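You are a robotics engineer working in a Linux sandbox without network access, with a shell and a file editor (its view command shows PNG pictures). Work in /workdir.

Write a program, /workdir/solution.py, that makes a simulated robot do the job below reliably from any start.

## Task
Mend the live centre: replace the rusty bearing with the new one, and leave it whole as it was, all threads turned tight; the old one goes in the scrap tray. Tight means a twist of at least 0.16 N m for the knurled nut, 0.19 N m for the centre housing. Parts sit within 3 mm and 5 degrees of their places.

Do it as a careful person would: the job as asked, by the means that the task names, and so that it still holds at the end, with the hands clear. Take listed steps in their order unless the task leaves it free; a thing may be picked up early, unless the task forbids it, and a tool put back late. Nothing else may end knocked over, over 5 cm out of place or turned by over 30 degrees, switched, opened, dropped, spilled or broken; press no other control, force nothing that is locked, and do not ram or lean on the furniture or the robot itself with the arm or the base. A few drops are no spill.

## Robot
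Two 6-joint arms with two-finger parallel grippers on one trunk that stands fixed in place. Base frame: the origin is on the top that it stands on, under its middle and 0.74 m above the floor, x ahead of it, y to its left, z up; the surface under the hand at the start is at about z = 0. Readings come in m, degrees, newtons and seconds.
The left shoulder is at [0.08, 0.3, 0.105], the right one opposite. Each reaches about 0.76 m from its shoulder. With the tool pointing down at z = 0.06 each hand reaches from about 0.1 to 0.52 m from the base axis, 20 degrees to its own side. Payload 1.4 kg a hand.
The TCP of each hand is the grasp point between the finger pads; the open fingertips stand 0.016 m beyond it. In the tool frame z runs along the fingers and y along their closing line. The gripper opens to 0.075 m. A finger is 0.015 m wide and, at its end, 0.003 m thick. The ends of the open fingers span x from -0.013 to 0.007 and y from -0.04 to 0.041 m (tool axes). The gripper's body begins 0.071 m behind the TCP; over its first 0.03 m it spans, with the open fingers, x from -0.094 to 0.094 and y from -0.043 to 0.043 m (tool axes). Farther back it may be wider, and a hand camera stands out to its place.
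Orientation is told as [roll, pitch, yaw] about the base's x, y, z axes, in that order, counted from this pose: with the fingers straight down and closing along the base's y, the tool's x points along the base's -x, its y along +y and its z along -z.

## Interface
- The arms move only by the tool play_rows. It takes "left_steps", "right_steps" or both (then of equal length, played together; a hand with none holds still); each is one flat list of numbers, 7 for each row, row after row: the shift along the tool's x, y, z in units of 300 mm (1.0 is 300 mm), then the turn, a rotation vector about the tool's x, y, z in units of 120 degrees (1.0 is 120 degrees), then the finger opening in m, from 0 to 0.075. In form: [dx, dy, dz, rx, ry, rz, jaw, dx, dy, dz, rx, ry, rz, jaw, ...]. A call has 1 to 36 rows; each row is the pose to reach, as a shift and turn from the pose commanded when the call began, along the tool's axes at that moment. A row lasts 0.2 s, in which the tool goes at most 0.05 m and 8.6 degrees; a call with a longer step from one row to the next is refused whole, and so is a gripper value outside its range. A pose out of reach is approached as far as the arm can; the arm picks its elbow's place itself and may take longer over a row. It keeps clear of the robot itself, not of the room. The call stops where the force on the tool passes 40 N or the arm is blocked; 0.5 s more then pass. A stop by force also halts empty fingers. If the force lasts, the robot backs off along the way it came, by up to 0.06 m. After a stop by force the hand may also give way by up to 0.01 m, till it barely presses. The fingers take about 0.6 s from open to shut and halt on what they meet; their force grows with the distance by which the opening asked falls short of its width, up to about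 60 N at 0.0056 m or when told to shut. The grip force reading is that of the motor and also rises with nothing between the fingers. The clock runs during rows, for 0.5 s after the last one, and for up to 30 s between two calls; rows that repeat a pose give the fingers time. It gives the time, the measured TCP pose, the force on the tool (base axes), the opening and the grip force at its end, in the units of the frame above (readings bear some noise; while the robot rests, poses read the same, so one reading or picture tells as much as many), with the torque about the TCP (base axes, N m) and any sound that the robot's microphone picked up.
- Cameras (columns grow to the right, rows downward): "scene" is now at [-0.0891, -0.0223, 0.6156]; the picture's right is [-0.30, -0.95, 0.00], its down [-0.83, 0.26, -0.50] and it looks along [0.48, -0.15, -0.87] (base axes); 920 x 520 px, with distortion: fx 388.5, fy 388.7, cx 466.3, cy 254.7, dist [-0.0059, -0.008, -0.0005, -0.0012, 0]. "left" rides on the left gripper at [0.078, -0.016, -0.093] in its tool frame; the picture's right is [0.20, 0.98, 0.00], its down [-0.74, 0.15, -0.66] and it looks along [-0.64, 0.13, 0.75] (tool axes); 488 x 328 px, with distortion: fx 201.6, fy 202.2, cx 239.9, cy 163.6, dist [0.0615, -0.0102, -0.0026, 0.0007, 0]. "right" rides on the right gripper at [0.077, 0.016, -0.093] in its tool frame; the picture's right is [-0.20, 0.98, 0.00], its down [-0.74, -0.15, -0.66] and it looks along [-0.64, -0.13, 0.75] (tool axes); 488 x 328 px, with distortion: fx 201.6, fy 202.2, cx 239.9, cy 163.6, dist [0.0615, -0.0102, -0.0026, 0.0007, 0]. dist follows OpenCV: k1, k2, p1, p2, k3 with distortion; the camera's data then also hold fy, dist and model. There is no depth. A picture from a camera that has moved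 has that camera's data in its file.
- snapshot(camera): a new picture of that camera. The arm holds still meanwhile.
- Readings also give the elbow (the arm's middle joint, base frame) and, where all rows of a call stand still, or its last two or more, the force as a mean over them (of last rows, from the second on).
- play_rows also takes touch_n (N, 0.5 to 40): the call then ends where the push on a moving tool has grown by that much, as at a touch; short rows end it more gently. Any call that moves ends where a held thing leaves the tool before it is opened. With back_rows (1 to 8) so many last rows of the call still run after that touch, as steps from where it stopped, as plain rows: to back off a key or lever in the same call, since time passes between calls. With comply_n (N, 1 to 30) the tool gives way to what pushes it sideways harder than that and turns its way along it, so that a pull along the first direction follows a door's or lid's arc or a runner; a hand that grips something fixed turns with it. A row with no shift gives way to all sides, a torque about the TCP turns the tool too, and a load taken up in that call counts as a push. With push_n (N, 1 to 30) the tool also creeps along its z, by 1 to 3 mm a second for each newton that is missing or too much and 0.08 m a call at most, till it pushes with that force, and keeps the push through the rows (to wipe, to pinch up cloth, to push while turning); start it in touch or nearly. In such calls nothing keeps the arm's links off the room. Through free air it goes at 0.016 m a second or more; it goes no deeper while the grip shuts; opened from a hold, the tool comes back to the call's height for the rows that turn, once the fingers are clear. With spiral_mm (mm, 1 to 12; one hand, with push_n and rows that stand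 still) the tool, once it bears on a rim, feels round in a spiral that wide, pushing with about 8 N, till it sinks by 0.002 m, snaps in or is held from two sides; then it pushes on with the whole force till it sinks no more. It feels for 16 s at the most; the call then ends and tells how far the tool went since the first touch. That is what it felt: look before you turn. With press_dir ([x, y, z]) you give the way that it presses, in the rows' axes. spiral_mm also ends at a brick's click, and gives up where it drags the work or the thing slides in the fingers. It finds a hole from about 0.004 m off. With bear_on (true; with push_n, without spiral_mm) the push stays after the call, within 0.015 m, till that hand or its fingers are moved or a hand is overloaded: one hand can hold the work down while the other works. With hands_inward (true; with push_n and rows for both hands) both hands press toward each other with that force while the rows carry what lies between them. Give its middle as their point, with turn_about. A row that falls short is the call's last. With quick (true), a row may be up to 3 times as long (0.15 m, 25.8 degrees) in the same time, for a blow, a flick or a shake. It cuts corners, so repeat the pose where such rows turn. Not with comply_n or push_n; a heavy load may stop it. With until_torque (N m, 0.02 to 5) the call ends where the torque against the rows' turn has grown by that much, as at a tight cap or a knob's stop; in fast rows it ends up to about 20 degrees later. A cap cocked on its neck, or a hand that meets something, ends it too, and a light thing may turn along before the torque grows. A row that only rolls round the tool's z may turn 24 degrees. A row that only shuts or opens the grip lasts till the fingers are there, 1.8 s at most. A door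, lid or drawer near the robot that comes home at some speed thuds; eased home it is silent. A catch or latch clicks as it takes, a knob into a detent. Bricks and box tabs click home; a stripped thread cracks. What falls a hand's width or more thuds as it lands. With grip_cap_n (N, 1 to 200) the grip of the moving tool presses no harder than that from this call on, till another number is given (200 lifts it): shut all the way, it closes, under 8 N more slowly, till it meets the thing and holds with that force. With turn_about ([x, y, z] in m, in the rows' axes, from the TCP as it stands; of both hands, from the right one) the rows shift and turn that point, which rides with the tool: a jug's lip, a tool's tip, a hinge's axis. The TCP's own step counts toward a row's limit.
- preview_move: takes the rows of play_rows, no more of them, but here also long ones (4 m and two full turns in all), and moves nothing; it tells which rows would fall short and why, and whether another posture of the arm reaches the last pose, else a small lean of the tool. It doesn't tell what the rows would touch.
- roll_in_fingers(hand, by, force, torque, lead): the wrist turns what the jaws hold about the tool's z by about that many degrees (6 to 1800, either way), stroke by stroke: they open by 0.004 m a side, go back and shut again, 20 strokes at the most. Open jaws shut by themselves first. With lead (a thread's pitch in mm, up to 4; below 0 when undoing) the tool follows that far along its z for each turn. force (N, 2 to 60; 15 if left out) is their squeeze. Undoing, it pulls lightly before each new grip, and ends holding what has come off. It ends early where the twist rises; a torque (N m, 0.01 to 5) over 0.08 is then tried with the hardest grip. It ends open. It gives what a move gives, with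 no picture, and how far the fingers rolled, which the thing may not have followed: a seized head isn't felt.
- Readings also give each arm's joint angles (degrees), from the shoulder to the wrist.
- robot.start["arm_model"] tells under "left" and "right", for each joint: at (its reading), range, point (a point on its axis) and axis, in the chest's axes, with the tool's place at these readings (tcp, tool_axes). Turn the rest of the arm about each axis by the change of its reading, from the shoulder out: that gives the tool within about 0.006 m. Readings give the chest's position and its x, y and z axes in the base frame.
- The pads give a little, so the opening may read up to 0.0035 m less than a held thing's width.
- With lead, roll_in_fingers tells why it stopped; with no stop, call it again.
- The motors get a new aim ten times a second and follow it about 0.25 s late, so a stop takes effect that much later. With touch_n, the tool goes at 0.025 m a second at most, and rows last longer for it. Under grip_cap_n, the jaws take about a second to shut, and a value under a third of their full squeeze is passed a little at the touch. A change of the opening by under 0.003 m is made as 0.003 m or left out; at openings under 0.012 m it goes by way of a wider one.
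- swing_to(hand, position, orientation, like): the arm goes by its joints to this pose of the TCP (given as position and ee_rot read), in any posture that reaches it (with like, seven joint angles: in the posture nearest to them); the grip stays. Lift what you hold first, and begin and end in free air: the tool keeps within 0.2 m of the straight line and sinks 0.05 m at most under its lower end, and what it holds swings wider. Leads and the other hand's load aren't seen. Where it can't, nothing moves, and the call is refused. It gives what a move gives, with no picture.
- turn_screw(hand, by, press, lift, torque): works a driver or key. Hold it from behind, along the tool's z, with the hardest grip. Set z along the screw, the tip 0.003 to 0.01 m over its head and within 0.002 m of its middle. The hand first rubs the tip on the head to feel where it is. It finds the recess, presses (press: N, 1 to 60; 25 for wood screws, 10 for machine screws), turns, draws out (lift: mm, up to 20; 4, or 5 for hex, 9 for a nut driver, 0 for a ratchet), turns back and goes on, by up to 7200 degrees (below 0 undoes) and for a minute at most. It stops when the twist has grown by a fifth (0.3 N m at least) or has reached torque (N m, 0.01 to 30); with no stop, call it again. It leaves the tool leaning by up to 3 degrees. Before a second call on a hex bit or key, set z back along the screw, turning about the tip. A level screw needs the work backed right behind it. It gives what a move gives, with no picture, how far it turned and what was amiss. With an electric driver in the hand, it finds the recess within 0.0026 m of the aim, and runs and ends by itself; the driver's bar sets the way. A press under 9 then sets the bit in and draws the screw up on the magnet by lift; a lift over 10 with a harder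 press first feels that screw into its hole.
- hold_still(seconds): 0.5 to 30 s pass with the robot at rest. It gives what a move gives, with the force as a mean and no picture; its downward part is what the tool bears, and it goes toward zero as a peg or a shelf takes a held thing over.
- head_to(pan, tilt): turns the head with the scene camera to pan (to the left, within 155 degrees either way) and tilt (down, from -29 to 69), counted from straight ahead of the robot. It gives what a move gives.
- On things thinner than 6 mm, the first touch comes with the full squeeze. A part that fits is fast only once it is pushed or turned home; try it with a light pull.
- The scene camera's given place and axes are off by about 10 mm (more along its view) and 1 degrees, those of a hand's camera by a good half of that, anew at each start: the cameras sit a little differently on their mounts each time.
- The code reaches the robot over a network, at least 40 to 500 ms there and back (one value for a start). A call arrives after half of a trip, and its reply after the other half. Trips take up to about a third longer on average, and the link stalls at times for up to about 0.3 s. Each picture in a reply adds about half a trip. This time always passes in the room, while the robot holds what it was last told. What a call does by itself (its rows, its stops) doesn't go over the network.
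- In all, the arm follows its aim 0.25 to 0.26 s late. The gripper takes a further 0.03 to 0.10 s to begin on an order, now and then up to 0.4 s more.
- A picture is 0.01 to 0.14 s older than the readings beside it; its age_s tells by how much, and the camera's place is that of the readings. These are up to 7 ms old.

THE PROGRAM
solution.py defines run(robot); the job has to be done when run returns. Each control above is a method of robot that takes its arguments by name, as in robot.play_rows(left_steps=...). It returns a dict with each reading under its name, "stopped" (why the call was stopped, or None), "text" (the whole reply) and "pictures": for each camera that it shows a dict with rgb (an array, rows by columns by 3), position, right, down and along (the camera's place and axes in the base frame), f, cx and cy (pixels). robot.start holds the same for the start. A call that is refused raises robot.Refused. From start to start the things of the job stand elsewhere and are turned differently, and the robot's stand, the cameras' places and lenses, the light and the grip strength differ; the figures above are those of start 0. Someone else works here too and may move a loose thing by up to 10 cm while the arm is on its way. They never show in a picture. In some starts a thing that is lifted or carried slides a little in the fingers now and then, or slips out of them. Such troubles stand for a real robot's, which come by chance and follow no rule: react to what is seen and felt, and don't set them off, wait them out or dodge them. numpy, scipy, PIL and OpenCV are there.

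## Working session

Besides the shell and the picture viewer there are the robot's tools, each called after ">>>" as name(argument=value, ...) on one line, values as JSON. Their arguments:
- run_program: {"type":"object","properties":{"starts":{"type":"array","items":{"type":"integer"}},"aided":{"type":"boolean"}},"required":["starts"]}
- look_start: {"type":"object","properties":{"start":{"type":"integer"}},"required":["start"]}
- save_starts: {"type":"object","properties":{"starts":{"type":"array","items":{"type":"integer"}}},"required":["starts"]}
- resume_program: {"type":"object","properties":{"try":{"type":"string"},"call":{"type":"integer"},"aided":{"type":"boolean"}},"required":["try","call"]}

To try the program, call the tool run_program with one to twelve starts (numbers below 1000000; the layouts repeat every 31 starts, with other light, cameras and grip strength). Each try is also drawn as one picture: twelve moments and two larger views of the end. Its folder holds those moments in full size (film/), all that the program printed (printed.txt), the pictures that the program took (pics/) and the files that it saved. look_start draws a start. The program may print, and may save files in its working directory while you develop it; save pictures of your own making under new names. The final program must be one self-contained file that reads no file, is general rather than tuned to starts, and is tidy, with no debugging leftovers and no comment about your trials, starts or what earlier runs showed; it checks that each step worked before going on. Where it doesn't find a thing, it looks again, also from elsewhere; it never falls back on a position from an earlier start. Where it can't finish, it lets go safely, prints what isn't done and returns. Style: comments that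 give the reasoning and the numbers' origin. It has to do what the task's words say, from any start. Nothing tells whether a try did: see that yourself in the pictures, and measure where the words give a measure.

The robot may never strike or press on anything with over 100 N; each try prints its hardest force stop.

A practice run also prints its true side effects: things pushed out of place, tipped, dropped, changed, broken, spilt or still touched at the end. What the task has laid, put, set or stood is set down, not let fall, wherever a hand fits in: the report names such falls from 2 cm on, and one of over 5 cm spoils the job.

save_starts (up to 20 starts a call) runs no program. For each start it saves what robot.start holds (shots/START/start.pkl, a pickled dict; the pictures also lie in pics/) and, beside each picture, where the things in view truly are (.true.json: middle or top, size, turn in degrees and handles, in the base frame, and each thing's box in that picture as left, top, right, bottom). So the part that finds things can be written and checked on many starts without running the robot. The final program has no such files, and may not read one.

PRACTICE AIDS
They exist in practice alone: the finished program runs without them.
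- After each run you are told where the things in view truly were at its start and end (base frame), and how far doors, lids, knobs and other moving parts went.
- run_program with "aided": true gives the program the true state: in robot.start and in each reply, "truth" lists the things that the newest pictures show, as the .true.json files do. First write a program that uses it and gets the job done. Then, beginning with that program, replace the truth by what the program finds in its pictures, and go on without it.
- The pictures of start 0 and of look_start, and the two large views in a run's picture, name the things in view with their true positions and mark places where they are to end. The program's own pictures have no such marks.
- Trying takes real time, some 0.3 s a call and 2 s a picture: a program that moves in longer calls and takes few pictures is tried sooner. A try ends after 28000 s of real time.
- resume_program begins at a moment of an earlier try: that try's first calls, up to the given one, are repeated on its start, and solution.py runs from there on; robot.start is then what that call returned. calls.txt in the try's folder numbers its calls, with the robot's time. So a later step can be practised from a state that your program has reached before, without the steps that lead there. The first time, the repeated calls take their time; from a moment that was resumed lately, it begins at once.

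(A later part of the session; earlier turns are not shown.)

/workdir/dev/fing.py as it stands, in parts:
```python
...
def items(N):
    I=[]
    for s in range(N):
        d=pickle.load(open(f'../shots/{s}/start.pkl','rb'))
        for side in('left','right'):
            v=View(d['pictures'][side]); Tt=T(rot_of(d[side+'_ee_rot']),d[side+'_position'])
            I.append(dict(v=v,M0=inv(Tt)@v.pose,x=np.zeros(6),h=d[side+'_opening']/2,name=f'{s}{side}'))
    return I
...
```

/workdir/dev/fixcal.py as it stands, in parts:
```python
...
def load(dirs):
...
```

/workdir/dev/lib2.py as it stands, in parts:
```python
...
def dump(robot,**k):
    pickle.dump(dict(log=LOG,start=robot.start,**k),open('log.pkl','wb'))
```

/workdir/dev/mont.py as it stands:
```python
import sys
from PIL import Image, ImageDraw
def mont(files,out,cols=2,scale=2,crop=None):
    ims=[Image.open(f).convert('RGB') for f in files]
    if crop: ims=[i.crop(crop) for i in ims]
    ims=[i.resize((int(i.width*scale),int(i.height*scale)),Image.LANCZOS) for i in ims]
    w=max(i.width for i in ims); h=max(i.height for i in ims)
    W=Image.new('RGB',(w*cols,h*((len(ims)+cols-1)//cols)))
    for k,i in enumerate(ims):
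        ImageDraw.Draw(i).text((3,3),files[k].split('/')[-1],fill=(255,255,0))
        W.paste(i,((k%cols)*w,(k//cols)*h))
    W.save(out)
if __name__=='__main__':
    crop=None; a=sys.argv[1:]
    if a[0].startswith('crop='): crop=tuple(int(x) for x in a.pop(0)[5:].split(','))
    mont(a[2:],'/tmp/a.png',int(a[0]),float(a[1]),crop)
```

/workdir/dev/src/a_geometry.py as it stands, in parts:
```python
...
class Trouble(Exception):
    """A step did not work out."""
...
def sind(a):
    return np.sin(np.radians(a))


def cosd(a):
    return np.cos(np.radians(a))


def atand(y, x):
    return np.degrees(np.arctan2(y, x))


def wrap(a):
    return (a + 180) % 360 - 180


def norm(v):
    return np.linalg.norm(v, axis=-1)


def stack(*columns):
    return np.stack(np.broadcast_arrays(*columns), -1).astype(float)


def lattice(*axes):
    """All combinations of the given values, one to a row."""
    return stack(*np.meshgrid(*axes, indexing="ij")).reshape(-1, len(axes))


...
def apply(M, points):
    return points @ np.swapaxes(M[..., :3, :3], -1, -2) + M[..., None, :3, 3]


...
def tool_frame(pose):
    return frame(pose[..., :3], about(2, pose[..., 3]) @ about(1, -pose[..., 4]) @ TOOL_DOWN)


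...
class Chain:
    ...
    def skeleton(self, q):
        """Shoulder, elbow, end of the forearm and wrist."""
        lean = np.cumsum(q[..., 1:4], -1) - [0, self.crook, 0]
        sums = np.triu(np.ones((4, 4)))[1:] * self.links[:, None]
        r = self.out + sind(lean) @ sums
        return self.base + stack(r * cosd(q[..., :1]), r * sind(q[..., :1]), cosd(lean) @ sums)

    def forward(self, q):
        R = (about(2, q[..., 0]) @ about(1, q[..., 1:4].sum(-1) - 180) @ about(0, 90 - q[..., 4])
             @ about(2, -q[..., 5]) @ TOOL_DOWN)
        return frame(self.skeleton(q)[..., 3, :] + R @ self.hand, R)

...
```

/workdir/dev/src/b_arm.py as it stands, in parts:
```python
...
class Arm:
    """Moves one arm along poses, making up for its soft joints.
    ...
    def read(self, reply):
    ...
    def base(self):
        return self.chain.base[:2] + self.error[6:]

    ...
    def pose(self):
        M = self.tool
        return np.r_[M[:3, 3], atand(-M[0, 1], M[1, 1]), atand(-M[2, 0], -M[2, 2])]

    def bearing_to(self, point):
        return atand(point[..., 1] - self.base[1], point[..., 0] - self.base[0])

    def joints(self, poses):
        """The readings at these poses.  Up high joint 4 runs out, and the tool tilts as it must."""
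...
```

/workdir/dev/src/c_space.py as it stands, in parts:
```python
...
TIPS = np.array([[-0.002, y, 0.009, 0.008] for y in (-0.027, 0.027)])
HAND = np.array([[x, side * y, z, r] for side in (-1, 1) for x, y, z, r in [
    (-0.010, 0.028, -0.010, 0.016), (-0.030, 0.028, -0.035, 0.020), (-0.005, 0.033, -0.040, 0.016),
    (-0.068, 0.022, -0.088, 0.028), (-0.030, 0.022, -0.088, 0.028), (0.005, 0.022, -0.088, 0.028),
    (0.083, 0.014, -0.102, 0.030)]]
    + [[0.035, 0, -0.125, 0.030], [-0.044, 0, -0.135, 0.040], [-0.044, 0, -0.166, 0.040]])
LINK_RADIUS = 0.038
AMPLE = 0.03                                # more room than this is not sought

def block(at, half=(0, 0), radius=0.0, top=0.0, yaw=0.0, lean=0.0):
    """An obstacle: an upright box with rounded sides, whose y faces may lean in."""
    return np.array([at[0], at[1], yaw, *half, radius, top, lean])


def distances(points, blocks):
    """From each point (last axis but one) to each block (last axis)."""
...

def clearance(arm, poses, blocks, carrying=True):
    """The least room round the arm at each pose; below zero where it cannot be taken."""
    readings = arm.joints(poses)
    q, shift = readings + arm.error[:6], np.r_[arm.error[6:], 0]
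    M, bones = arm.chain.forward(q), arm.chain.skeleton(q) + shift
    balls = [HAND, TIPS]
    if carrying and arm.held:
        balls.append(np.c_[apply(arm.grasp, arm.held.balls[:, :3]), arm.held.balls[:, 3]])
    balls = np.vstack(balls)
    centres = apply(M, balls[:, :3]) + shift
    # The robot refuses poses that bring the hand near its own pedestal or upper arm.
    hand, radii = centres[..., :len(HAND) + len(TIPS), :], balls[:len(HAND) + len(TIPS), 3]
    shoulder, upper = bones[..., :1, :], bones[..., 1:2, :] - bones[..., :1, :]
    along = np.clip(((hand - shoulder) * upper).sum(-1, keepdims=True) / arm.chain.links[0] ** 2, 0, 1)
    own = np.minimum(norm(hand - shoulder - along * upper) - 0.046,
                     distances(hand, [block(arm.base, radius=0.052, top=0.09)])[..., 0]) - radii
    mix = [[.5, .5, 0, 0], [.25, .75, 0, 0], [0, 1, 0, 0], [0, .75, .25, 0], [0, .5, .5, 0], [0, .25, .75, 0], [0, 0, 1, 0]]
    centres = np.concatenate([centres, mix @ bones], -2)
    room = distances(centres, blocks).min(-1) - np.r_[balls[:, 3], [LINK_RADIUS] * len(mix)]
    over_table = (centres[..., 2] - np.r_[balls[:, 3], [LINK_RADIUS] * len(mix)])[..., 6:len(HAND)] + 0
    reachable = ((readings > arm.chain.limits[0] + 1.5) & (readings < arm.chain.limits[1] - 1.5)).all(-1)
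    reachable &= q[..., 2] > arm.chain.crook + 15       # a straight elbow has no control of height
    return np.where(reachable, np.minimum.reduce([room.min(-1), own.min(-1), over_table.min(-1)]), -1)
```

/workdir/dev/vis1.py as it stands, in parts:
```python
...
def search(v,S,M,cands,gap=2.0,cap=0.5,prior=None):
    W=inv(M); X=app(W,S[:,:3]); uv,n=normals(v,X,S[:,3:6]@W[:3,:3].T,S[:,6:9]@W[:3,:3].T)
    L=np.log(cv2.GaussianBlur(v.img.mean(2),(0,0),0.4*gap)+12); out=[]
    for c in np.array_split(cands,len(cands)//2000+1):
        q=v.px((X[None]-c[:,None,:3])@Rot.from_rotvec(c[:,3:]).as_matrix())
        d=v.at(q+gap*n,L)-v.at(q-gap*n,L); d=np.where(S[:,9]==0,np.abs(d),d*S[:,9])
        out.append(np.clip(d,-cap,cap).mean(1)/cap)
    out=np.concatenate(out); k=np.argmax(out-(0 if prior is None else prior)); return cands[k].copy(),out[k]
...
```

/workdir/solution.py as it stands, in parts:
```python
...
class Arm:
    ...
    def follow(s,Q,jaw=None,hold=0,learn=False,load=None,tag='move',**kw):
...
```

```bash
cd /workdir; cat > /tmp/t.py <<'E'
import sys,pickle,itertools; sys.path.insert(0,'/workdir/dev/src')
from c_space import *
np.set_printoptions(precision=3,suppress=True,linewidth=200)
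class R: pass
rb=R(); rb.start=pickle.load(open('shots/0/start.pkl','rb')); a=Arm(rb,'right')
ref={(0,0):[.165,.157,.138,.107],(0,30):[.157,.150,.132,.093],(0,60):[.115,.122,.117,.108,.102],(0,90):[.128,.131,.123,.113,.113],(10,0):[.186,.177,.163,.129],(25,0):[.201,.207,.199,.177,.106],(25,30):[.173,.182,.168,.143],(25,60):[.14,.14],(35,0):[.199,.213,.216,.205,.162],(35,30):[.203,.182,.188,.164],(35,60):[.144,.144]}
r=np.arange(0.3,0.05,-0.001); Z=(0.017,0.045,0.07,0.1,0.135)
P=np.array([stack(.06+r,-.3,Z[i],y,t) for (t,y),v in ref.items() for i in range(len(v))]); want=np.concatenate(list(ref.values()))
q=a.joints(P); M=a.chain.forward(q); b=a.chain.skeleton(q); B=np.vstack([HAND,TIPS]); hand=apply(M,B[:,:3])
sh,up=b[...,:1,:],b[...,1:2,:]-b[...,:1,:]; al=np.clip(((hand-sh)*up).sum(-1,keepdims=True)/.264**2,0,1); d1=(norm(hand-sh-al*up)-B[:,3]).min(-1)
best=[]
for rp,top,rr in itertools.product(np.arange(.03,.075,.003),np.arange(.04,.15,.01),(0,.01,.02)):
    d2=(distances(hand,[block(a.base,radius=rp,top=top)])[...,0]-B[:,3]-rr).min(-1)
    for rc in np.arange(0.01,0.045,.003):
        c=np.minimum(d1-rc,d2)<0; got=np.where(c.any(1),r[c.argmax(1)],0.05); e=got-want
        best.append(((np.where(e<0,9,1)*e**2).sum(),rp,top,rr,rc,e))
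best.sort(key=lambda x:x[0])
for x in best[:5]: print(np.round(x[:5],4),(x[5]*1000).round(0))
for x in [x for x in best if x[3]==0][:2]: print(np.round(x[:5],4),(x[5]*1000).round(0))
E
python3 /tmp/t.py
```

```text
[0.014 0.054 0.11  0.02  0.031] [ 20.  12.   5.  19.  20.  11.  -4.  16.  18.  -5.  -4.  -2.  -6.  -5.  -9.  -1.   4. -10.  16.  20.   8.  13.  20.  14.  19.   9.  28.  29.  20.  30.  18.  -2.  -4.  30.  16.  13.  17.  -2.   3.
  24.  18.  34.  -3.  -3.]
[0.014 0.054 0.11  0.02  0.028] [ 20.  12.   1.  14.  20.  11.  -9.  11.  18.  -5.  -4.  -2.  -6.  -5.  -9.  -1.   4. -10.  16.  20.   8.   8.  20.  14.  19.   9.  21.  29.  20.  30.  18.  -2.  -4.  30.  16.  13.  17.  -8.   3.
  24.  18.  34.  -3.  -3.]
[0.015 0.063 0.12  0.01  0.031] [ 19.  17.   5.  19.  20.  16.  -4.  16.  18.  -3.  -5.  -3.  -2.  -6. -10.  -2.   3.  -7.  15.  22.  15.  13.  19.  13.  20.  17.  28.  27.  18.  32.  27.  -3.  -3.  29.  15.  12.  19.  -2.   2.
  23.  17.  37.  -4.  -4.]
[0.015 0.054 0.11  0.02  0.034] [ 20.  12.   9.  24.  20.  11.   1.  22.  18.  -5.  -4.  -2.  -6.  -5.  -9.  -1.   4. -10.  16.  20.   8.  17.  20.  14.  19.   9.  35.  29.  20.  30.  18.  -2.  -4.  30.  16.  13.  17.   4.   3.
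  24.  18.  34.  -3.  -3.]
[0.015 0.072 0.12  0.    0.034] [ 18.   9.   9.  24.  19.   8.   1.  22.  17.  -5.  -6.  -4.  -5.  -7. -11.  -3.   2. -11.  14.  21.   2.  17.  18.  12.  19.  -0.  35.  26.  17.  30.  -4.  -4.  -4.  28.  14.  11.  17.   4.   1.
  22.  16.  35.  -5.  -5.]
[0.015 0.072 0.12  0.    0.034] [ 18.   9.   9.  24.  19.   8.   1.  22.  17.  -5.  -6.  -4.  -5.  -7. -11.  -3.   2. -11.  14.  21.   2.  17.  18.  12.  19.  -0.  35.  26.  17.  30.  -4.  -4.  -4.  28.  14.  11.  17.   4.   1.
  22.  16.  35.  -5.  -5.]
[0.016 0.072 0.12  0.    0.031] [ 18.   9.   5.  19.  19.   8.  -4.  16.  17.  -5.  -6.  -4.  -5.  -7. -11.  -3.   2. -11.  14.  21.  -2.  13.  18.  12.  19.  -5.  28.  26.  17.  30. -13.  -4.  -4.  28.  14.  11.  17.  -2.   1.
  22.  16.  35.  -5.  -5.]
```

```bash
cd /workdir; sed -i 's/(-0.068, 0.022, -0.088, 0.028), (-0.030, 0.022, -0.088, 0.028), (0.005, 0.022, -0.088, 0.028),/(-0.068, 0.022, -0.088, 0.028), (-0.030, 0.028, -0.088, 0.028), (0.005, 0.028, -0.088, 0.028),/; s/(0.083, 0.014, -0.102, 0.030)\]\]/(0.076, 0.016, -0.102, 0.024)]]/' dev/src/c_space.py; python3 /tmp/t.py
```

```text
[0.006 0.063 0.12  0.01  0.043] [ 6. -0.  4. 18. 10.  3.  2. 23. 14.  2. -5. -3. -2. -0. -5. -2.  3. -7.  2.  8. -3. 11.  6. -0.  6. -6. 26. 19. 10. 22.  2.  3.  3. 17.  3. -0.  4. -4. -6. 15.  9. 26.  2.  2.]
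[0.006 0.054 0.12  0.02  0.043] [ 7.  6.  4. 18. 11.  9.  2. 23. 15.  4. -4. -1. -1.  1. -4. -1.  4. -6.  3. 10.  5. 11.  7.  1.  8.  4. 26. 20. 11. 23. 19.  4.  4. 18.  4.  1.  7. -4. -5. 16. 10. 29.  3.  3.]
[0.006 0.054 0.12  0.02  0.04 ] [  7.   6.  -0.  13.  11.   9.  -2.  18.  15.   4.  -4.  -1.  -1.   1.  -4.  -1.   4.  -6.   3.  10.   5.   6.   7.   1.   8.   4.  19.  20.  11.  23.  19.   4.   4.  18.   4.   1.   7. -10.  -5.
  16.  10.  29.   3.   3.]
[0.007 0.072 0.13  0.    0.043] [ 5.  6.  4. 18.  9.  9.  2. 23. 13.  3. -6. -1. -2. -1. -4. -3.  4. -7.  1.  9. -3. 11.  5. -1.  7. -6. 26. 18.  9. 23.  2.  2.  2. 16.  2. -1.  8. -4. -7. 14.  8. 29.  1.  1.]
[0.007 0.066 0.12  0.01  0.043] [ 9.  3.  4. 18. 13.  6.  2. 23. 18.  5. -2. -0.  1.  3. -2.  1.  6. -4.  5. 11. -3. 11.  9.  3.  9. -6. 26. 22. 13. 25.  2.  6.  6. 20.  6.  3.  7. -4. -3. 18. 12. 29.  5.  5.]
[0.007 0.072 0.13  0.    0.043] [ 5.  6.  4. 18.  9.  9.  2. 23. 13.  3. -6. -1. -2. -1. -4. -3.  4. -7.  1.  9. -3. 11.  5. -1.  7. -6. 26. 18.  9. 23.  2.  2.  2. 16.  2. -1.  8. -4. -7. 14.  8. 29.  1.  1.]
[0.007 0.072 0.12  0.    0.043] [  5.  -5.   4.  18.   9.  -5.   2.  23.  13.  -0.  -6.  -4.  -5.  -1.  -7.  -3.   2. -11.   1.   6.  -3.  11.   5.  -1.   5.  -6.  26.  18.   9.  20.   2.   2.   2.  16.   2.  -1.  -1.  -4.  -7.
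  14.   8.  19.   1.   1.]
```

```bash
cd /workdir; python3 dev/mont.py 3 0.7 shots/{1,3,4,8,16,22,23,30,37}/pics/000_scene.png
```

```text
(no output)
```

View /tmp/a.png

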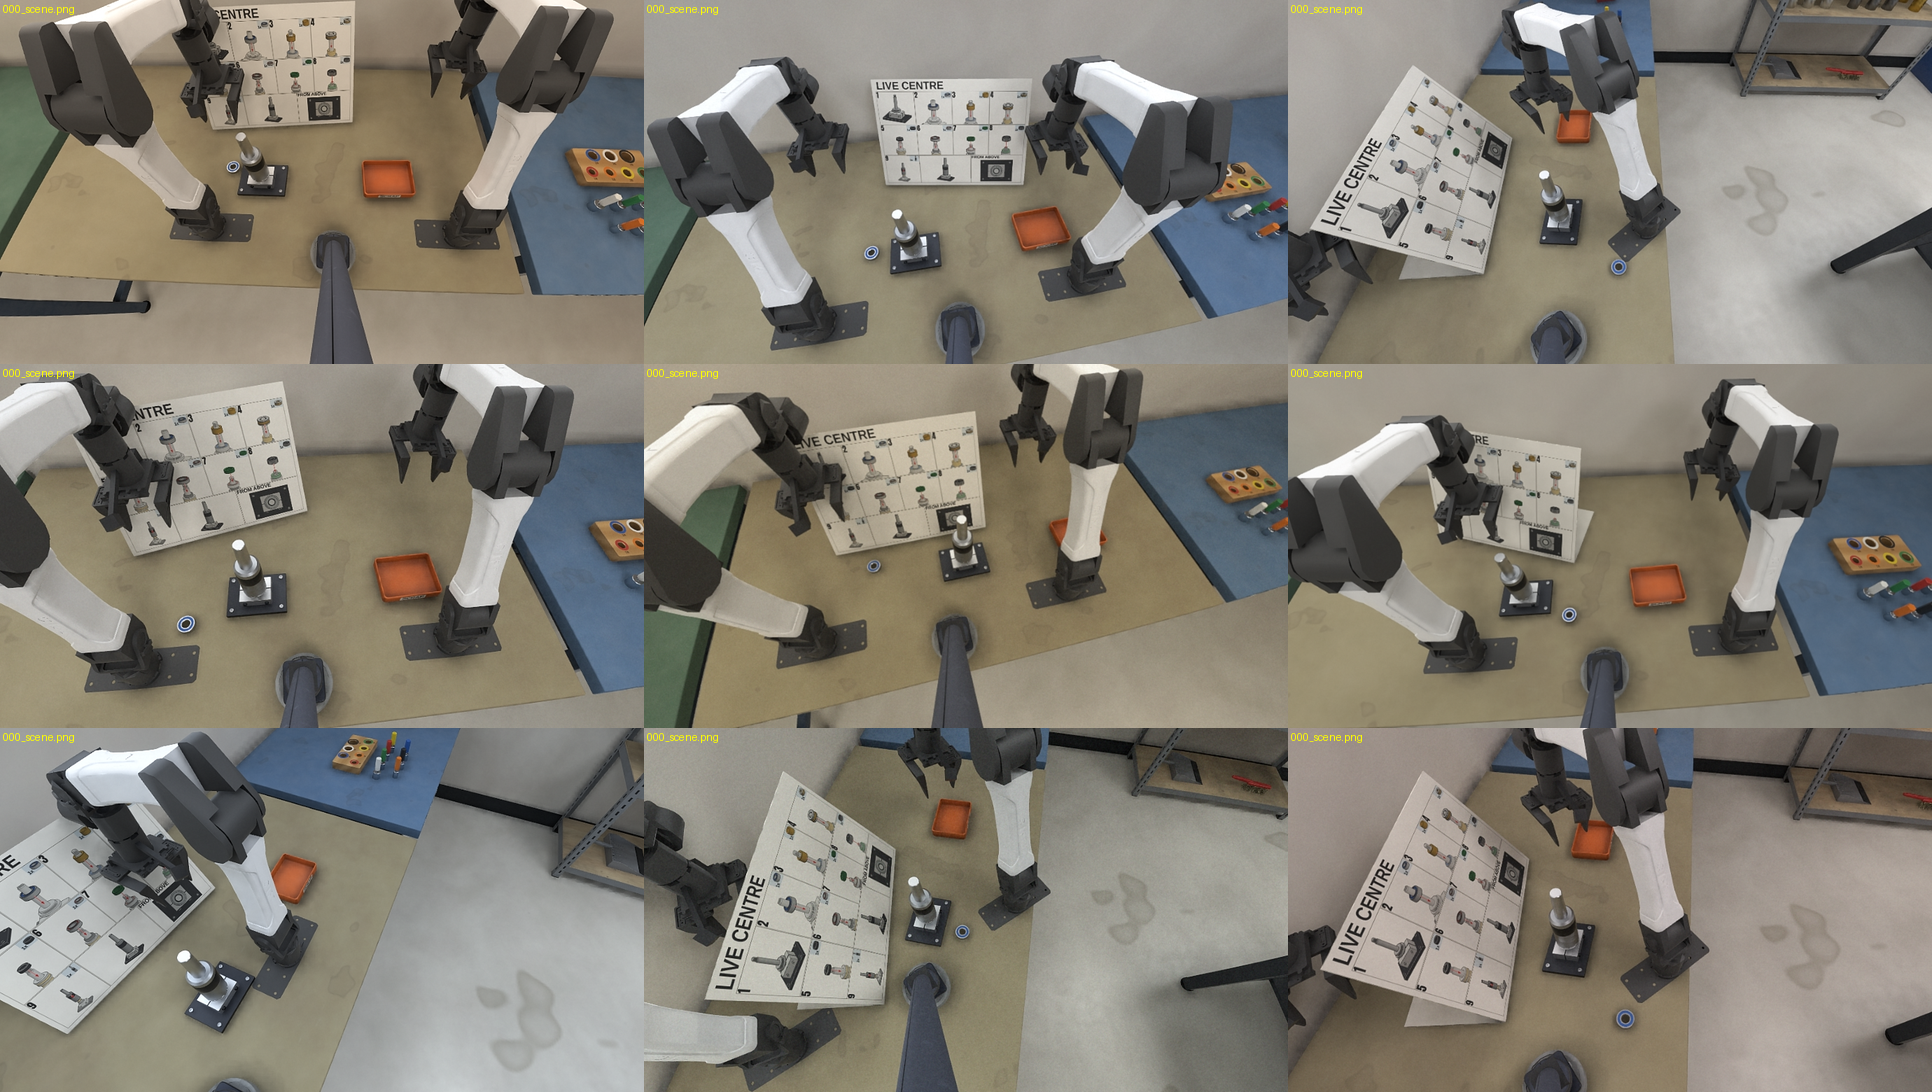

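```bash
cd /workdir/dev/src
python3 - <<'E'
s=open('c_space.py').read()
i=s.index('def clearance')
s=s[:i]+'''def self_clearance(chain, readings):
    """The robot refuses poses that bring the hand this near its own pedestal or upper arm."""
    balls = np.vstack([HAND, TIPS])
    hand, bones = apply(chain.forward(readings), balls[:, :3]), chain.skeleton(readings)
    shoulder, upper = bones[..., :1, :], bones[..., 1:2, :] - bones[..., :1, :]
    along = np.clip(((hand - shoulder) * upper).sum(-1, keepdims=True) / chain.links[0] ** 2, 0, 1)
    to_arm = norm(hand - shoulder - along * upper) - 0.04
    to_pedestal = distances(hand, [block(chain.base, radius=0.075, top=0.13)])[..., 0]
    return (np.minimum(to_arm, to_pedestal) - balls[:, 3]).min(-1)


def clearance(arm, poses, blocks, give=90):
    """The least room round the arm at each pose; -1 where it would tilt by over `give` or fail."""
    readings = arm.joints(poses)
    q, shift = readings + arm.error[:6], np.r_[arm.error[6:], 0]
    M = arm.chain.forward(q)
    balls = [HAND, TIPS]
    if arm.held:
        balls.append(np.c_[apply(arm.grasp, arm.held.balls[:, :3]), arm.held.balls[:, 3]])
    balls = np.vstack(balls)
    centres = np.concatenate([apply(M, balls[:, :3]), ALONG_LINKS @ arm.chain.skeleton(q)], -2) + shift
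    radii = np.r_[balls[:, 3], [0.038] * len(ALONG_LINKS)]
    room = (distances(centres, blocks).min(-1) - radii).min(-1)
    over_table = (centres[..., 2] - radii)[..., BULKY].min(-1)
    able = ((readings > arm.chain.limits[0] + 1.5) & (readings < arm.chain.limits[1] - 1.5)).all(-1)
    able &= q[..., 2] > arm.chain.crook + 15            # a straight elbow cannot place the hand
    able &= atand(-M[..., 2, 0], -M[..., 2, 2]) < poses[..., 4] + give
    # The room to itself is known exactly, so half as much will do.
    return np.where(able, np.minimum.reduce([room, over_table, 2 * self_clearance(arm.chain, readings)]), -1)


def placing(point, in_tool, yaw, tilt):
    """The poses that put a point of the tool frame at a point of the world."""
    R = tool_frame(stack(0, 0, 0, yaw, tilt))[..., :3, :3]
    return stack(*np.moveaxis(point - R @ in_tool, -1, 0), yaw, tilt)


def stances(arm, points, in_tool, blocks, tilts=(0,), yaws=np.arange(-110, 111, 10), give=3):
    """For each set of points (last axes: n by 3), the best [yaw, tilt] to visit them, and its room."""
    yaw, tilt = lattice(yaws, tilts).T
    absolute = arm.bearing_to(points[..., :1, :]) + yaw
    poses = placing(points[..., None, :, :], in_tool, absolute[..., None], tilt[:, None])
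    room = clearance(arm, poses, blocks, give).min(-1)
    # With room enough, an upright hand in line with the arm is the most exact.
    best = np.argmax(np.minimum(room, AMPLE) - 4e-5 * np.abs(yaw) - 4e-4 * np.abs(tilt - tilts[0]), -1)[..., None]
    return stack(*(np.take_along_axis(np.broadcast_to(v, room.shape), best, -1)[..., 0] for v in (absolute, tilt, room)))


def route(arm, goal, blocks, pace=1.0, keep_tilt=False):
    """Rows of poses from here to the goal by way of two corners, found by random search."""
    ahead = arm.chain.limits[:, 0].mean()

    def polar(pose):
        bearing = wrap(arm.bearing_to(pose) - ahead) + ahead
        return np.array([bearing, norm(pose[:2] - arm.base), pose[2], wrap(pose[3] - bearing), pose[4]])

    def paths(corners, n):
        knots = np.concatenate([np.broadcast_to(ends[:1], (len(corners), 1, 5)), corners,
                                np.broadcast_to(ends[1:], (len(corners), 1, 5))], 1)
        weights = np.maximum(0, 1 - np.abs(np.linspace(0, 3, 3 * n + 1)[:, None] - np.arange(4)))
        bearing, r, z, yaw, tilt = np.moveaxis(weights @ knots, -1, 0)
        poses = stack(arm.base[0] + r * cosd(bearing), arm.base[1] + r * sind(bearing), z, yaw + bearing, tilt)
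        room = clearance(arm, poses, blocks, 4 if keep_tilt else 90)
        steps = np.diff(poses, axis=1)
        # A row goes 0.055 m or 16 degrees in the open, less where it is tight.
        slow = np.clip(AMPLE / np.maximum(room[:, 1:], 1e-4), 1, 2.5)
        return poses, room, np.maximum(norm(steps[..., :3]) / 0.055, norm(steps[..., 3:]) / 16) * slow

    ends = np.array([polar(arm.pose), polar(goal)])
    best = np.linspace(*ends, 4)[1:3]
    spread = np.array([12, 0.05, 0.04, 30, 0 if keep_tilt else 8])
    tries = np.array([best] + [np.c_[ends[:, :2], np.maximum(ends[:, 2], z), ends[:, 3:]] for z in np.arange(0.06, 0.36, 0.03)])
    for scale in (1, 1.5, 0.6, 0.3, 2, 1, 0.5, 0.25):
        poses, room, rows = paths(tries, 10)
        floor = np.minimum(poses[:, 0, 2], poses[:, -1, 2])[:, None].clip(max=0.05)
        lack = np.maximum(1 - room / AMPLE, 0).clip(max=3) + 50 * np.maximum(floor - poses[..., 2], 0)
        k = np.argmin(rows.sum(1) + (3 * lack[:, 1:] ** 2 * (rows + 0.1)).sum(1))
        best, least = tries[k], min(room[k, 0], room[k, -1], AMPLE)
        if room[k].min() > least - 0.002 and (k == 0 or scale < 1) or room[k].min() > least / 2 and scale < 0.5:
            break
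        tries = best + RANDOM.normal(size=(120, 2, 5)) * spread * scale
        tries[0] = best
    poses, room, rows = (v[0] for v in paths(best[None], 30))
    if room.min() < min(room[0], room[-1], 0.002) - 0.002 or room[-1] < -0.5:
        raise Trouble("there is no clear way for the arm")
    clock = np.r_[0, np.cumsum(rows + 1e-6)] / pace
    n = int(clock[-1]) + 2
    speed = np.minimum(np.minimum(np.arange(n) + 1, n - np.arange(n) - 0.3), 2)     # eased at both ends
    return stack(*(np.interp(np.cumsum(speed) / speed.sum() * clock[-1], clock, column) for column in poses.T))
'''
s=s.replace('''LINK_RADIUS = 0.038
''','''BULKY = np.flatnonzero(HAND[:, 2] < -0.06)  # the balls that must also stay off the table
ALONG_LINKS = np.maximum(0, 1 - np.abs(np.arange(0.5, 2.1, 0.25)[:, None] - np.arange(4)))
''')
open('c_space.py','w').write(s)
E
cd /workdir; cat > /tmp/t.py <<'E'
import sys,pickle,json,glob,time; sys.path.insert(0,'/workdir/dev/src')
from c_space import *
np.set_printoptions(precision=3,suppress=True,linewidth=200)
class R: pass
for s in range(31):
    T={}
    for f in glob.glob(f'shots/{s}/pics/*.true.json'):
        for t in json.load(open(f))['things']: T[t['name']]=t
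    rb=R(); rb.start=pickle.load(open(f'shots/{s}/start.pkl','rb')); l=T['leaflet']; B=[block(l['centre'],(.21,.0965),0,.265,l['yaw'],20),block(T['centre housing']['centre'],radius=.024,top=.202)]
    o=[]
    for side in('left','right'):
        a=Arm(rb,side); p=a.pose; b=a.bearing_to(p); up=np.r_[p[:2],0.3,b,35]; st=np.r_[a.base+.22*np.array([cosd(b),sind(b)]),.41,b,65]
        up0=p.copy(); up0[2]=0.3
        for via in(up0,):
            P=np.vstack([np.linspace(p,via,20)]); c=clearance(a,P,B); q=a.joints(P[-1]); via2=via.copy(); via2[4]=180-q[1:4].sum(); c2=clearance(a,np.linspace(via2,st,20),B); o.append((c[0],c.min(),c2.min(),p[3]-b))
    print(s,np.array(o).ravel(),a.joints(st))
E
python3 /tmp/t.py
```

```text
0 [ 0.178  0.178  0.248  1.694  0.021  0.021  0.092 40.701] [-41.862 -29.268  74.039  70.228  89.988  -0.005]
1 [ 0.025  0.025  0.118  2.078  0.182  0.182  0.233 -1.785] [  1.328 -29.313  74.106  70.206  90.042   0.02 ]
2 [ 0.177  0.177  0.248  1.746  0.029  0.029  0.13  40.966] [-42.284 -29.3    74.108  70.192  89.984  -0.008]
3 [ 0.083  0.083  0.147  1.767  0.024  0.024  0.128 -1.752] [  1.479 -29.287  74.067  70.22   90.02    0.009]
4 [ 0.026  0.026  0.086 13.179  0.101  0.101  0.134 -1.454] [  1.147 -29.309  74.126  70.183  90.001   0.   ]
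5 [ 0.178  0.178  0.245  1.584  0.02   0.02   0.107 -1.945] [  1.549 -29.326  74.13   70.195  90.005   0.002]
6 [ 0.071  0.071  0.135 13.221  0.101  0.1    0.133 -1.691] [  1.306 -29.295  74.089  70.206  90.017   0.008]
7 [ 0.039  0.039  0.093 13.134  0.101  0.1    0.134 -1.671] [  1.246 -29.318  74.12   70.198  89.987  -0.006]
8 [ 0.001  0.001  0.106  2.281  0.182  0.182  0.254 -1.63 ] [  1.281 -29.271  74.052  70.218  89.962  -0.018]
9 [ 0.037  0.037  0.072  1.767  0.015  0.015  0.047 -1.826] [  1.382 -29.262  74.017  70.245  90.052   0.024]
10 [ 0.098  0.098  0.135  1.848  0.039  0.039  0.093 16.73 ] [-17.349 -29.292  74.075  70.217  90.048   0.022]
11 [ 0.169  0.169  0.197  1.976 -0.005 -0.005  0.103 -1.988] [  1.61  -29.281  74.043  70.239  90.021   0.01 ]
12 [ 0.131  0.131  0.158  1.722  0.027  0.027  0.135 -2.114] [  1.593 -29.309  74.112  70.197  90.024   0.011]
13 [ 0.159  0.159  0.205  1.824  0.01   0.01   0.107 -1.918] [  1.693 -29.282  74.04   70.242  90.054   0.025]
14 [ 0.002  0.002  0.106 13.354  0.182  0.182  0.253 -1.863] [  1.486 -29.326  74.152  70.175  90.025   0.012]
15 [ 0.181  0.181  0.248  1.663 -0.011 -0.011  0.097 -1.828] [  1.531 -29.327  74.109  70.218  90.      0.   ]
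16 [-0.028 -0.028  0.076 13.427  0.092  0.092  0.119 -1.645] [  1.218 -29.251  74.011  70.24   89.982  -0.008]
17 [ 0.064  0.064  0.1    1.787  0.014  0.014  0.107 -0.597] [  1.46  -29.316  74.121  70.195  89.968  -0.015]
18 [-0.012 -0.012  0.052 -0.254  0.07   0.07   0.108 -1.875] [  1.251 -29.27   74.01   70.26   89.987  -0.006]
19 [ 0.031  0.031  0.083 13.371  0.101  0.1    0.133 -1.698] [  1.186 -29.322  74.14   70.182  90.034   0.016]
20 [ 0.025  0.025  0.119  2.479  0.183  0.183  0.253 -1.688] [  1.223 -29.276  74.012  70.264  90.031   0.015]
21 [-0.003 -0.003  0.106  2.11   0.139  0.139  0.16  -1.865] [  1.277 -29.294  74.085  70.209  90.018   0.009]
22 [ 0.018  0.018  0.119  2.053  0.183  0.183  0.254 -0.349] [  0.992 -29.255  74.01   70.245  90.042   0.02 ]
23 [ 0.178  0.178  0.246  1.718 -0.002 -0.002  0.106 -2.153] [  1.582 -29.332  74.161  70.17   90.031   0.014]
24 [ 0.057  0.057  0.085  1.578  0.084  0.084  0.133 16.317] [-17.462 -29.315  74.11   70.205  89.956  -0.021]
25 [ 0.031  0.031  0.081  1.622  0.024  0.024  0.078 -0.925] [  1.169 -29.268  74.009  70.26   90.044   0.021]
26 [ 0.015  0.015  0.069  1.645  0.038  0.038  0.073 -1.737] [  1.237 -29.302  74.092  70.211  89.967  -0.015]
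27 [ 0.184  0.184  0.249  1.703  0.029  0.029  0.136 -1.848] [  1.497 -29.319  74.125  70.194  90.041   0.019]
28 [ 0.023  0.023  0.123  1.926  0.156  0.156  0.186 -1.495] [  1.129 -29.277  74.043  70.233  89.987  -0.006]
29 [ 0.041  0.041  0.087  1.905  0.013  0.013  0.067 -1.639] [  1.153 -29.312  74.109  70.203  89.971  -0.013]
30 [ 0.06   0.06   0.072 13.245  0.153  0.153  0.163 -1.697] [  1.366 -29.331  74.163  70.168  89.993  -0.003]
```

```bash
cd /workdir; df -h . | tail -1
cat > dev/build.py <<'E'
"""build.py final | dev [extra.py]: joins dev/src/*.py into solution.py"""
import sys,glob,re
mode=sys.argv[1]; out=''
for f in sorted(glob.glob('/workdir/dev/src/[a-z]_*.py')):
    s=open(f).read(); s=re.sub(r'^from [a-z]_\w+ import \*\n','',s,flags=re.M)
    if mode=='final': s=re.sub(r'^.*#DEV\n','',s,flags=re.M)
    out+=s
if mode!='final':
    for f in sys.argv[2:]: out+='\n\n'+open(f).read()
    out+='\n\n'+open('/workdir/dev/hook.py').read()
open('/workdir/solution.py','w').write(out); compile(out,'solution.py','exec'); print(len(out.splitlines()),'lines')
E
cat > dev/hook.py <<'E'
# ---- development harness
import pickle as _pk, time as _time, traceback as _tb, copy as _copy
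np.set_printoptions(precision=2,suppress=True,linewidth=220)
_OUT=[None]; _LAST={'clock':0,'n':0,'truth':None,'pic':0}
def say(*a):
    if _OUT[0] is None: _OUT[0]=open('out.txt','w')
    print(*a,file=_OUT[0],flush=True)
_print=print
def print(*a,**k):
    _print(*a,**k)
    if 'file' not in k: say('PRINT',*a)
def _pack(r):
    r=dict(r); r['pictures']={k:{**v,'rgb':cv2.imencode('.png',v['rgb'])[1]} for k,v in (r.get('pictures') or {}).items()}; return r
def _unpack(r):
    r=dict(r); r['pictures']={k:{**v,'rgb':cv2.imdecode(v['rgb'],-1)} for k,v in r['pictures'].items()}; return r
def truth(name):
    for t in _LAST['truth'] or []:
        if name in t['name']: return t
class Logged:
    def __init__(s,robot,write=True):
        s.robot=robot; s.start=robot.start; s.Refused=robot.Refused; s.f=open('log.pkl','wb') if write else None; s.keep('start',{},robot.start); s.seen={}
    def keep(s,name,kw,r):
        if s.f: _pk.dump((name,kw,_pack(r)),s.f); s.f.flush()
        if r.get('truth'): _LAST['truth']=r['truth']
    def __getattr__(s,name):
        def call(**kw):
            try: r=getattr(s.robot,name)(**kw)
            except s.Refused as e:
                say('   REFUSED',name,str(e)[:300])
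                if s.f: _pk.dump((name,kw,{'refused':str(e),'pictures':{}}),s.f)
                raise
            s.keep(name,kw,r); _LAST['n']+=1; _LAST['clock']=r.get('clock',_LAST['clock'])
            extra=[l for l in r['text'].split('\n') if l and not l.startswith(('left_','right_','clock','chest','head pan','truth','right joints allow','left joints allow','stops so far'))]
            side='left' if 'left_steps' in kw or kw.get('hand')=='left' else 'right'
            if name=='snapshot': say(f"    #{_LAST['n']} snapshot {kw['camera']}")
            elif side+'_position' in r: say(f"    #{_LAST['n']} t={r['clock']} {name[:5]} {side[0]} n={len(kw.get(side+'_steps',[]))//7} p={(np.array(r[side+'_position'])*1000).round(1).tolist()} e={r[side+'_ee_rot']} F={r[side+'_contact_force']} Tz={r[side+'_ft_torque'][2]} o={r[side+'_opening']} g={r[side+'_grip_force']}",extra or '')
            for t in r.get('truth') or []:
                if 'centre' in t:
                    v=(t['centre'],t.get('tilt')); o=s.seen.get(t['name'])
                    if o is None or np.abs(np.subtract(o[0],v[0])).max()>0.0011 or abs((o[1] or 0)-(v[1] or 0))>1:
                        s.seen[t['name']]=v; say(f"        T {t['name']} {t['centre']} tilt {t.get('tilt')} z {t.get('foot_top_z')}")
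            return r
        return call
_run=run
def run(robot):
    t=_time.time(); c=_time.process_time()
    try: _run(Logged(robot))
    except Exception: say(_tb.format_exc()); raise
    finally: say('END sim',_LAST['clock'],'calls',_LAST['n'],'real',round(_time.time()-t),'cpu',round(_time.process_time()-c))
E
cat > dev/x1.py <<'E'
def run(robot):
    for side in('left','right'):
        a=Arm(robot,side); p=a.pose; b=a.bearing_to(p)
        up=np.r_[p[:2],0.3,p[3:]]; st=np.r_[a.base+.22*np.array([cosd(b),sind(b)]),.41,b,65]
        up[4]=180-a.joints(up)[1:4].sum(); lift=np.linspace(p,up*[1,1,1,1,0],6)[1:]
        a.follow(np.r_[lift,np.linspace(up,st,4)[1:]],rest=1)
    robot.head_to(pan=0,tilt=66); robot.snapshot(camera='scene')
E
python3 dev/build.py dev dev/x1.py
```

```text
/dev/vda        252G  1.9G   80G   3% /
482 lines
```

>>> run_program(starts=[0,1,2,3,4,5,6,7,8,9,10,11], aided=true)

```text
start 0: the program ran to its end; ended at 8 s after 6 calls; force stops 0; side effects: none; picture: runs/017_start0/film.png
truly, at the start (base frame, m): new bearing middle [0.106, 0.034, 0.006], turned -109.0 degrees; centre housing middle [0.14, -0.16, 0.124], turned -90.0 degrees; scrap tray middle [0.15, -0.49, 0.013], turned -88.0 degrees; leaflet middle [0.352, -0.253, 0.133], turned -82.0 degrees
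truly, at the end (base frame, m): new bearing middle [0.106, 0.034, 0.006], turned -109.0 degrees; centre housing middle [0.14, -0.16, 0.124], turned -90.0 degrees; leaflet middle [0.352, -0.253, 0.133], turned -82.0 degrees; scrap tray middle [0.15, -0.49, 0.013], turned -88.0 degrees

start 1: the program ran to its end; ended at 9 s after 6 calls; force stops 0; side effects: none; picture: runs/017_start1/film.png
truly, at the start (base frame, m): new bearing middle [0.225, 0.278, 0.006], turned 112.0 degrees; centre housing middle [0.19, 0.19, 0.124], turned -90.0 degrees; scrap top [0.2, -0.14, 0.004], turned -88.0 degrees; leaflet middle [0.468, 0.167, 0.133], turned -84.0 degrees; scrap tray middle [0.2, -0.14, 0.013], turned -88.0 degrees
truly, at the end (base frame, m): new bearing middle [0.225, 0.278, 0.006], turned 112.0 degrees; centre housing middle [0.19, 0.19, 0.124], turned -90.0 degrees; scrap top [0.2, -0.14, 0.004], turned -88.0 degrees; leaflet middle [0.468, 0.167, 0.133], turned -84.0 degrees; scrap tray middle [0.2, -0.14, 0.013], turned -88.0 degrees

start 2: the program ran to its end; ended at 8 s after 6 calls; force stops 0; side effects: none; picture: runs/017_start2/film.png
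truly, at the start (base frame, m): new bearing middle [0.187, 0.076, 0.006], turned 82.0 degrees; centre housing middle [0.19, -0.11, 0.124], turned -90.0 degrees; scrap top [0.2, -0.44, 0.004], turned -88.0 degrees; scrap tray middle [0.2, -0.44, 0.013], turned -88.0 degrees; leaflet middle [0.391, -0.203, 0.133], turned -94.0 degrees
truly, at the end (base frame, m): new bearing middle [0.187, 0.076, 0.006], turned 82.0 degrees; centre housing middle [0.19, -0.11, 0.124], turned -90.0 degrees; scrap top [0.2, -0.44, 0.004], turned -88.0 degrees; scrap tray middle [0.2, -0.44, 0.013], turned -88.0 degrees; leaflet middle [0.391, -0.203, 0.133], turned -94.0 degrees

start 3: the program ran to its end; ended at 10 s after 6 calls; force stops 0; side effects: none; picture: runs/017_start3/film.png
truly, at the start (base frame, m): new bearing middle [0.205, 0.2, 0.006], turned 61.0 degrees; centre housing middle [0.19, 0.09, 0.124], turned -90.0 degrees; scrap top [0.2, -0.24, 0.004], turned -88.0 degrees; scrap tray middle [0.2, -0.24, 0.013], turned -88.0 degrees; leaflet middle [0.479, -0.049, 0.133], turned -99.0 degrees
truly, at the end (base frame, m): new bearing middle [0.205, 0.2, 0.006], turned 61.0 degrees; centre housing middle [0.19, 0.09, 0.124], turned -90.0 degrees; scrap top [0.2, -0.24, 0.004], turned -88.0 degrees; scrap tray middle [0.2, -0.24, 0.013], turned -88.0 degrees

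start 4: the program ran to its end; ended at 9 s after 6 calls; force stops 0; side effects: none; picture: runs/017_start4/film.png
truly, at the start (base frame, m): new bearing middle [0.029, -0.181, 0.006], turned 107.0 degrees; centre housing middle [0.212, -0.156, 0.124], turned -45.0 degrees; scrap top [0.453, -0.382, 0.004], turned -43.0 degrees; scrap tray middle [0.453, -0.382, 0.013], turned -43.0 degrees; leaflet middle [0.449, -0.003, 0.133], turned -39.0 degrees
truly, at the end (base frame, m): new bearing middle [0.029, -0.181, 0.006], turned 107.0 degrees; centre housing middle [0.212, -0.156, 0.124], turned -45.0 degrees; scrap top [0.453, -0.382, 0.004], turned -43.0 degrees; leaflet middle [0.449, -0.003, 0.133], turned -39.0 degrees

start 5: the program ran to its end; ended at 9 s after 6 calls; force stops 0; side effects: none; picture: runs/017_start5/film.png
truly, at the start (base frame, m): new bearing middle [0.175, 0.037, 0.006], turned 51.0 degrees; centre housing middle [0.19, -0.21, 0.124], turned -90.0 degrees; scrap top [0.2, -0.54, 0.004], turned -88.0 degrees; leaflet middle [0.442, -0.198, 0.133], turned -87.0 degrees; scrap tray middle [0.2, -0.54, 0.013], turned -88.0 degrees
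truly, at the end (base frame, m): new bearing middle [0.175, 0.037, 0.006], turned 51.0 degrees; centre housing middle [0.19, -0.21, 0.124], turned -90.0 degrees; scrap top [0.2, -0.54, 0.004], turned -88.0 degrees; leaflet middle [0.442, -0.198, 0.133], turned -87.0 degrees

start 6: the program ran to its end; ended at 9 s after 6 calls; force stops 0; side effects: none; picture: runs/017_start6/film.png
truly, at the start (base frame, m): new bearing middle [0.019, -0.16, 0.006], turned -3.0 degrees; centre housing middle [0.212, -0.156, 0.124], turned -45.0 degrees; scrap top [0.453, -0.382, 0.004], turned -43.0 degrees; scrap tray middle [0.453, -0.382, 0.013], turned -43.0 degrees; leaflet middle [0.378, -0.011, 0.133], turned -34.0 degrees
truly, at the end (base frame, m): new bearing middle [0.019, -0.16, 0.006], turned -3.0 degrees; centre housing middle [0.212, -0.156, 0.124], turned -45.0 degrees; scrap top [0.453, -0.382, 0.004], turned -43.0 degrees; leaflet middle [0.378, -0.011, 0.133], turned -34.0 degrees

start 7: the program ran to its end; ended at 9 s after 6 calls; force stops 0; side effects: none; picture: runs/017_start7/film.png
truly, at the start (base frame, m): new bearing middle [0.144, -0.199, 0.006], turned 69.0 degrees; centre housing middle [0.212, -0.156, 0.124], turned -45.0 degrees; scrap top [0.453, -0.382, 0.004], turned -43.0 degrees; scrap tray middle [0.453, -0.382, 0.013], turned -43.0 degrees; leaflet middle [0.332, 0.076, 0.133], turned -28.0 degrees
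truly, at the end (base frame, m): new bearing middle [0.144, -0.199, 0.006], turned 69.0 degrees; centre housing middle [0.212, -0.156, 0.124], turned -45.0 degrees; scrap top [0.453, -0.382, 0.004], turned -43.0 degrees; leaflet middle [0.332, 0.076, 0.133], turned -28.0 degrees; scrap tray middle [0.453, -0.382, 0.013], turned -43.0 degrees

start 8: the program ran to its end; ended at 10 s after 6 calls; force stops 0; side effects: none; picture: runs/017_start8/film.png
truly, at the start (base frame, m): new bearing middle [0.136, 0.23, 0.006], turned 113.0 degrees; centre housing middle [0.19, 0.09, 0.124], turned -90.0 degrees; scrap top [0.2, -0.24, 0.004], turned -88.0 degrees; leaflet middle [0.456, 0.195, 0.133], turned -76.0 degrees; scrap tray middle [0.2, -0.24, 0.013], turned -88.0 degrees
truly, at the end (base frame, m): new bearing middle [0.136, 0.23, 0.006], turned 113.0 degrees; centre housing middle [0.19, 0.09, 0.124], turned -90.0 degrees; scrap top [0.2, -0.24, 0.004], turned -88.0 degrees; leaflet middle [0.456, 0.195, 0.133], turned -76.0 degrees; scrap tray middle [0.2, -0.24, 0.013], turned -88.0 degrees

start 9: the program ran to its end; ended at 10 s after 6 calls; force stops 0; side effects: none; picture: runs/017_start9/film.png
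truly, at the start (base frame, m): new bearing middle [0.135, 0.129, 0.006], turned 16.0 degrees; centre housing middle [0.19, -0.06, 0.124], turned -90.0 degrees; scrap tray middle [0.2, -0.39, 0.013], turned -88.0 degrees; leaflet middle [0.419, -0.011, 0.133], turned -94.0 degrees
truly, at the end (base frame, m): new bearing middle [0.135, 0.129, 0.006], turned 16.0 degrees; centre housing middle [0.19, -0.06, 0.124], turned -90.0 degrees; scrap top [0.2, -0.39, 0.004], turned -88.0 degrees; scrap tray middle [0.2, -0.39, 0.013], turned -88.0 degrees

start 10: the program ran to its end; ended at 10 s after 6 calls; force stops 0; side effects: none; picture: runs/017_start10/film.png
truly, at the start (base frame, m): new bearing middle [0.112, -0.075, 0.006], turned 68.0 degrees; centre housing middle [0.14, -0.16, 0.124], turned -90.0 degrees; scrap tray middle [0.15, -0.49, 0.013], turned -88.0 degrees; leaflet middle [0.355, -0.071, 0.133], turned -87.0 degrees
truly, at the end (base frame, m): new bearing middle [0.112, -0.075, 0.006], turned 68.0 degrees; centre housing middle [0.14, -0.16, 0.124], turned -90.0 degrees; scrap top [0.15, -0.49, 0.004], turned -88.0 degrees

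start 11: the program ran to its end; ended at 8 s after 6 calls; force stops 0; side effects: none; picture: runs/017_start11/film.png
truly, at the start (base frame, m): new bearing middle [0.157, -0.045, 0.006], turned -154.0 degrees; centre housing middle [0.14, -0.16, 0.124], turned -90.0 degrees; scrap top [0.15, -0.49, 0.004], turned -88.0 degrees; leaflet middle [0.431, -0.144, 0.133], turned -94.0 degrees; scrap tray middle [0.15, -0.49, 0.013], turned -88.0 degrees
truly, at the end (base frame, m): new bearing middle [0.157, -0.045, 0.006], turned -154.0 degrees; centre housing middle [0.14, -0.16, 0.124], turned -90.0 degrees; scrap top [0.15, -0.49, 0.004], turned -88.0 degrees; leaflet middle [0.431, -0.144, 0.133], turned -94.0 degrees
```

```bash
cd /workdir; cat runs/017_start4/out.txt; python3 dev/mont.py 3 0.7 $(for s in 0 1 3 4 5 7 8 9 10; do ls runs/017_start$s/pics/*_scene.png | tail -1; done); ls runs/017_start4/pics
```

```text
    #1 t=0.9 swing l n=0 p=[300.1, 238.7, 118.5] e=[-1.2, -0.2, -1.2] F=[-0.4, -0.9, 0.9] Tz=0.01 o=0.075 g=0.0 
        T new bearing [0.029, -0.181, 0.006] tilt 0 z [0.0, 0.011]
        T centre housing [0.212, -0.156, 0.124] tilt 0 z [0.046, 0.202]
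        T scrap tray [0.453, -0.382, 0.013] tilt 0 z [0.0, 0.025]
        T leaflet [0.449, -0.003, 0.133] tilt 0 z [0.0, 0.265]
    #2 t=3.5 play_ l n=9 p=[265.7, 247.9, 412.3] e=[0.2, -65.6, -14.1] F=[-1.2, -0.8, 1.0] Tz=0.04 o=0.075 g=0.2 
    #3 t=4.5 swing r n=0 p=[399.1, -293.0, 122.6] e=[0.9, 0.5, -0.3] F=[0.3, -0.7, 0.0] Tz=0.01 o=0.075 g=0.1 
    #4 t=7.2 play_ r n=9 p=[273.4, -296.5, 415.5] e=[-0.2, -66.5, 1.4] F=[0.0, 2.0, -1.1] Tz=-0.02 o=0.075 g=0.1 
    #5 t=9.0 head_ r n=0 p=[273.5, -297.0, 415.7] e=[-0.1, -66.5, 1.5] F=[-0.6, 1.6, 0.2] Tz=-0.05 o=0.075 g=0.1 
    #6 snapshot scene
END sim 9.0 calls 6 real 12 cpu 0
000_left.json
000_left.png
000_right.json
000_right.png
000_scene.json
000_scene.png
007_scene.json
007_scene.png
```

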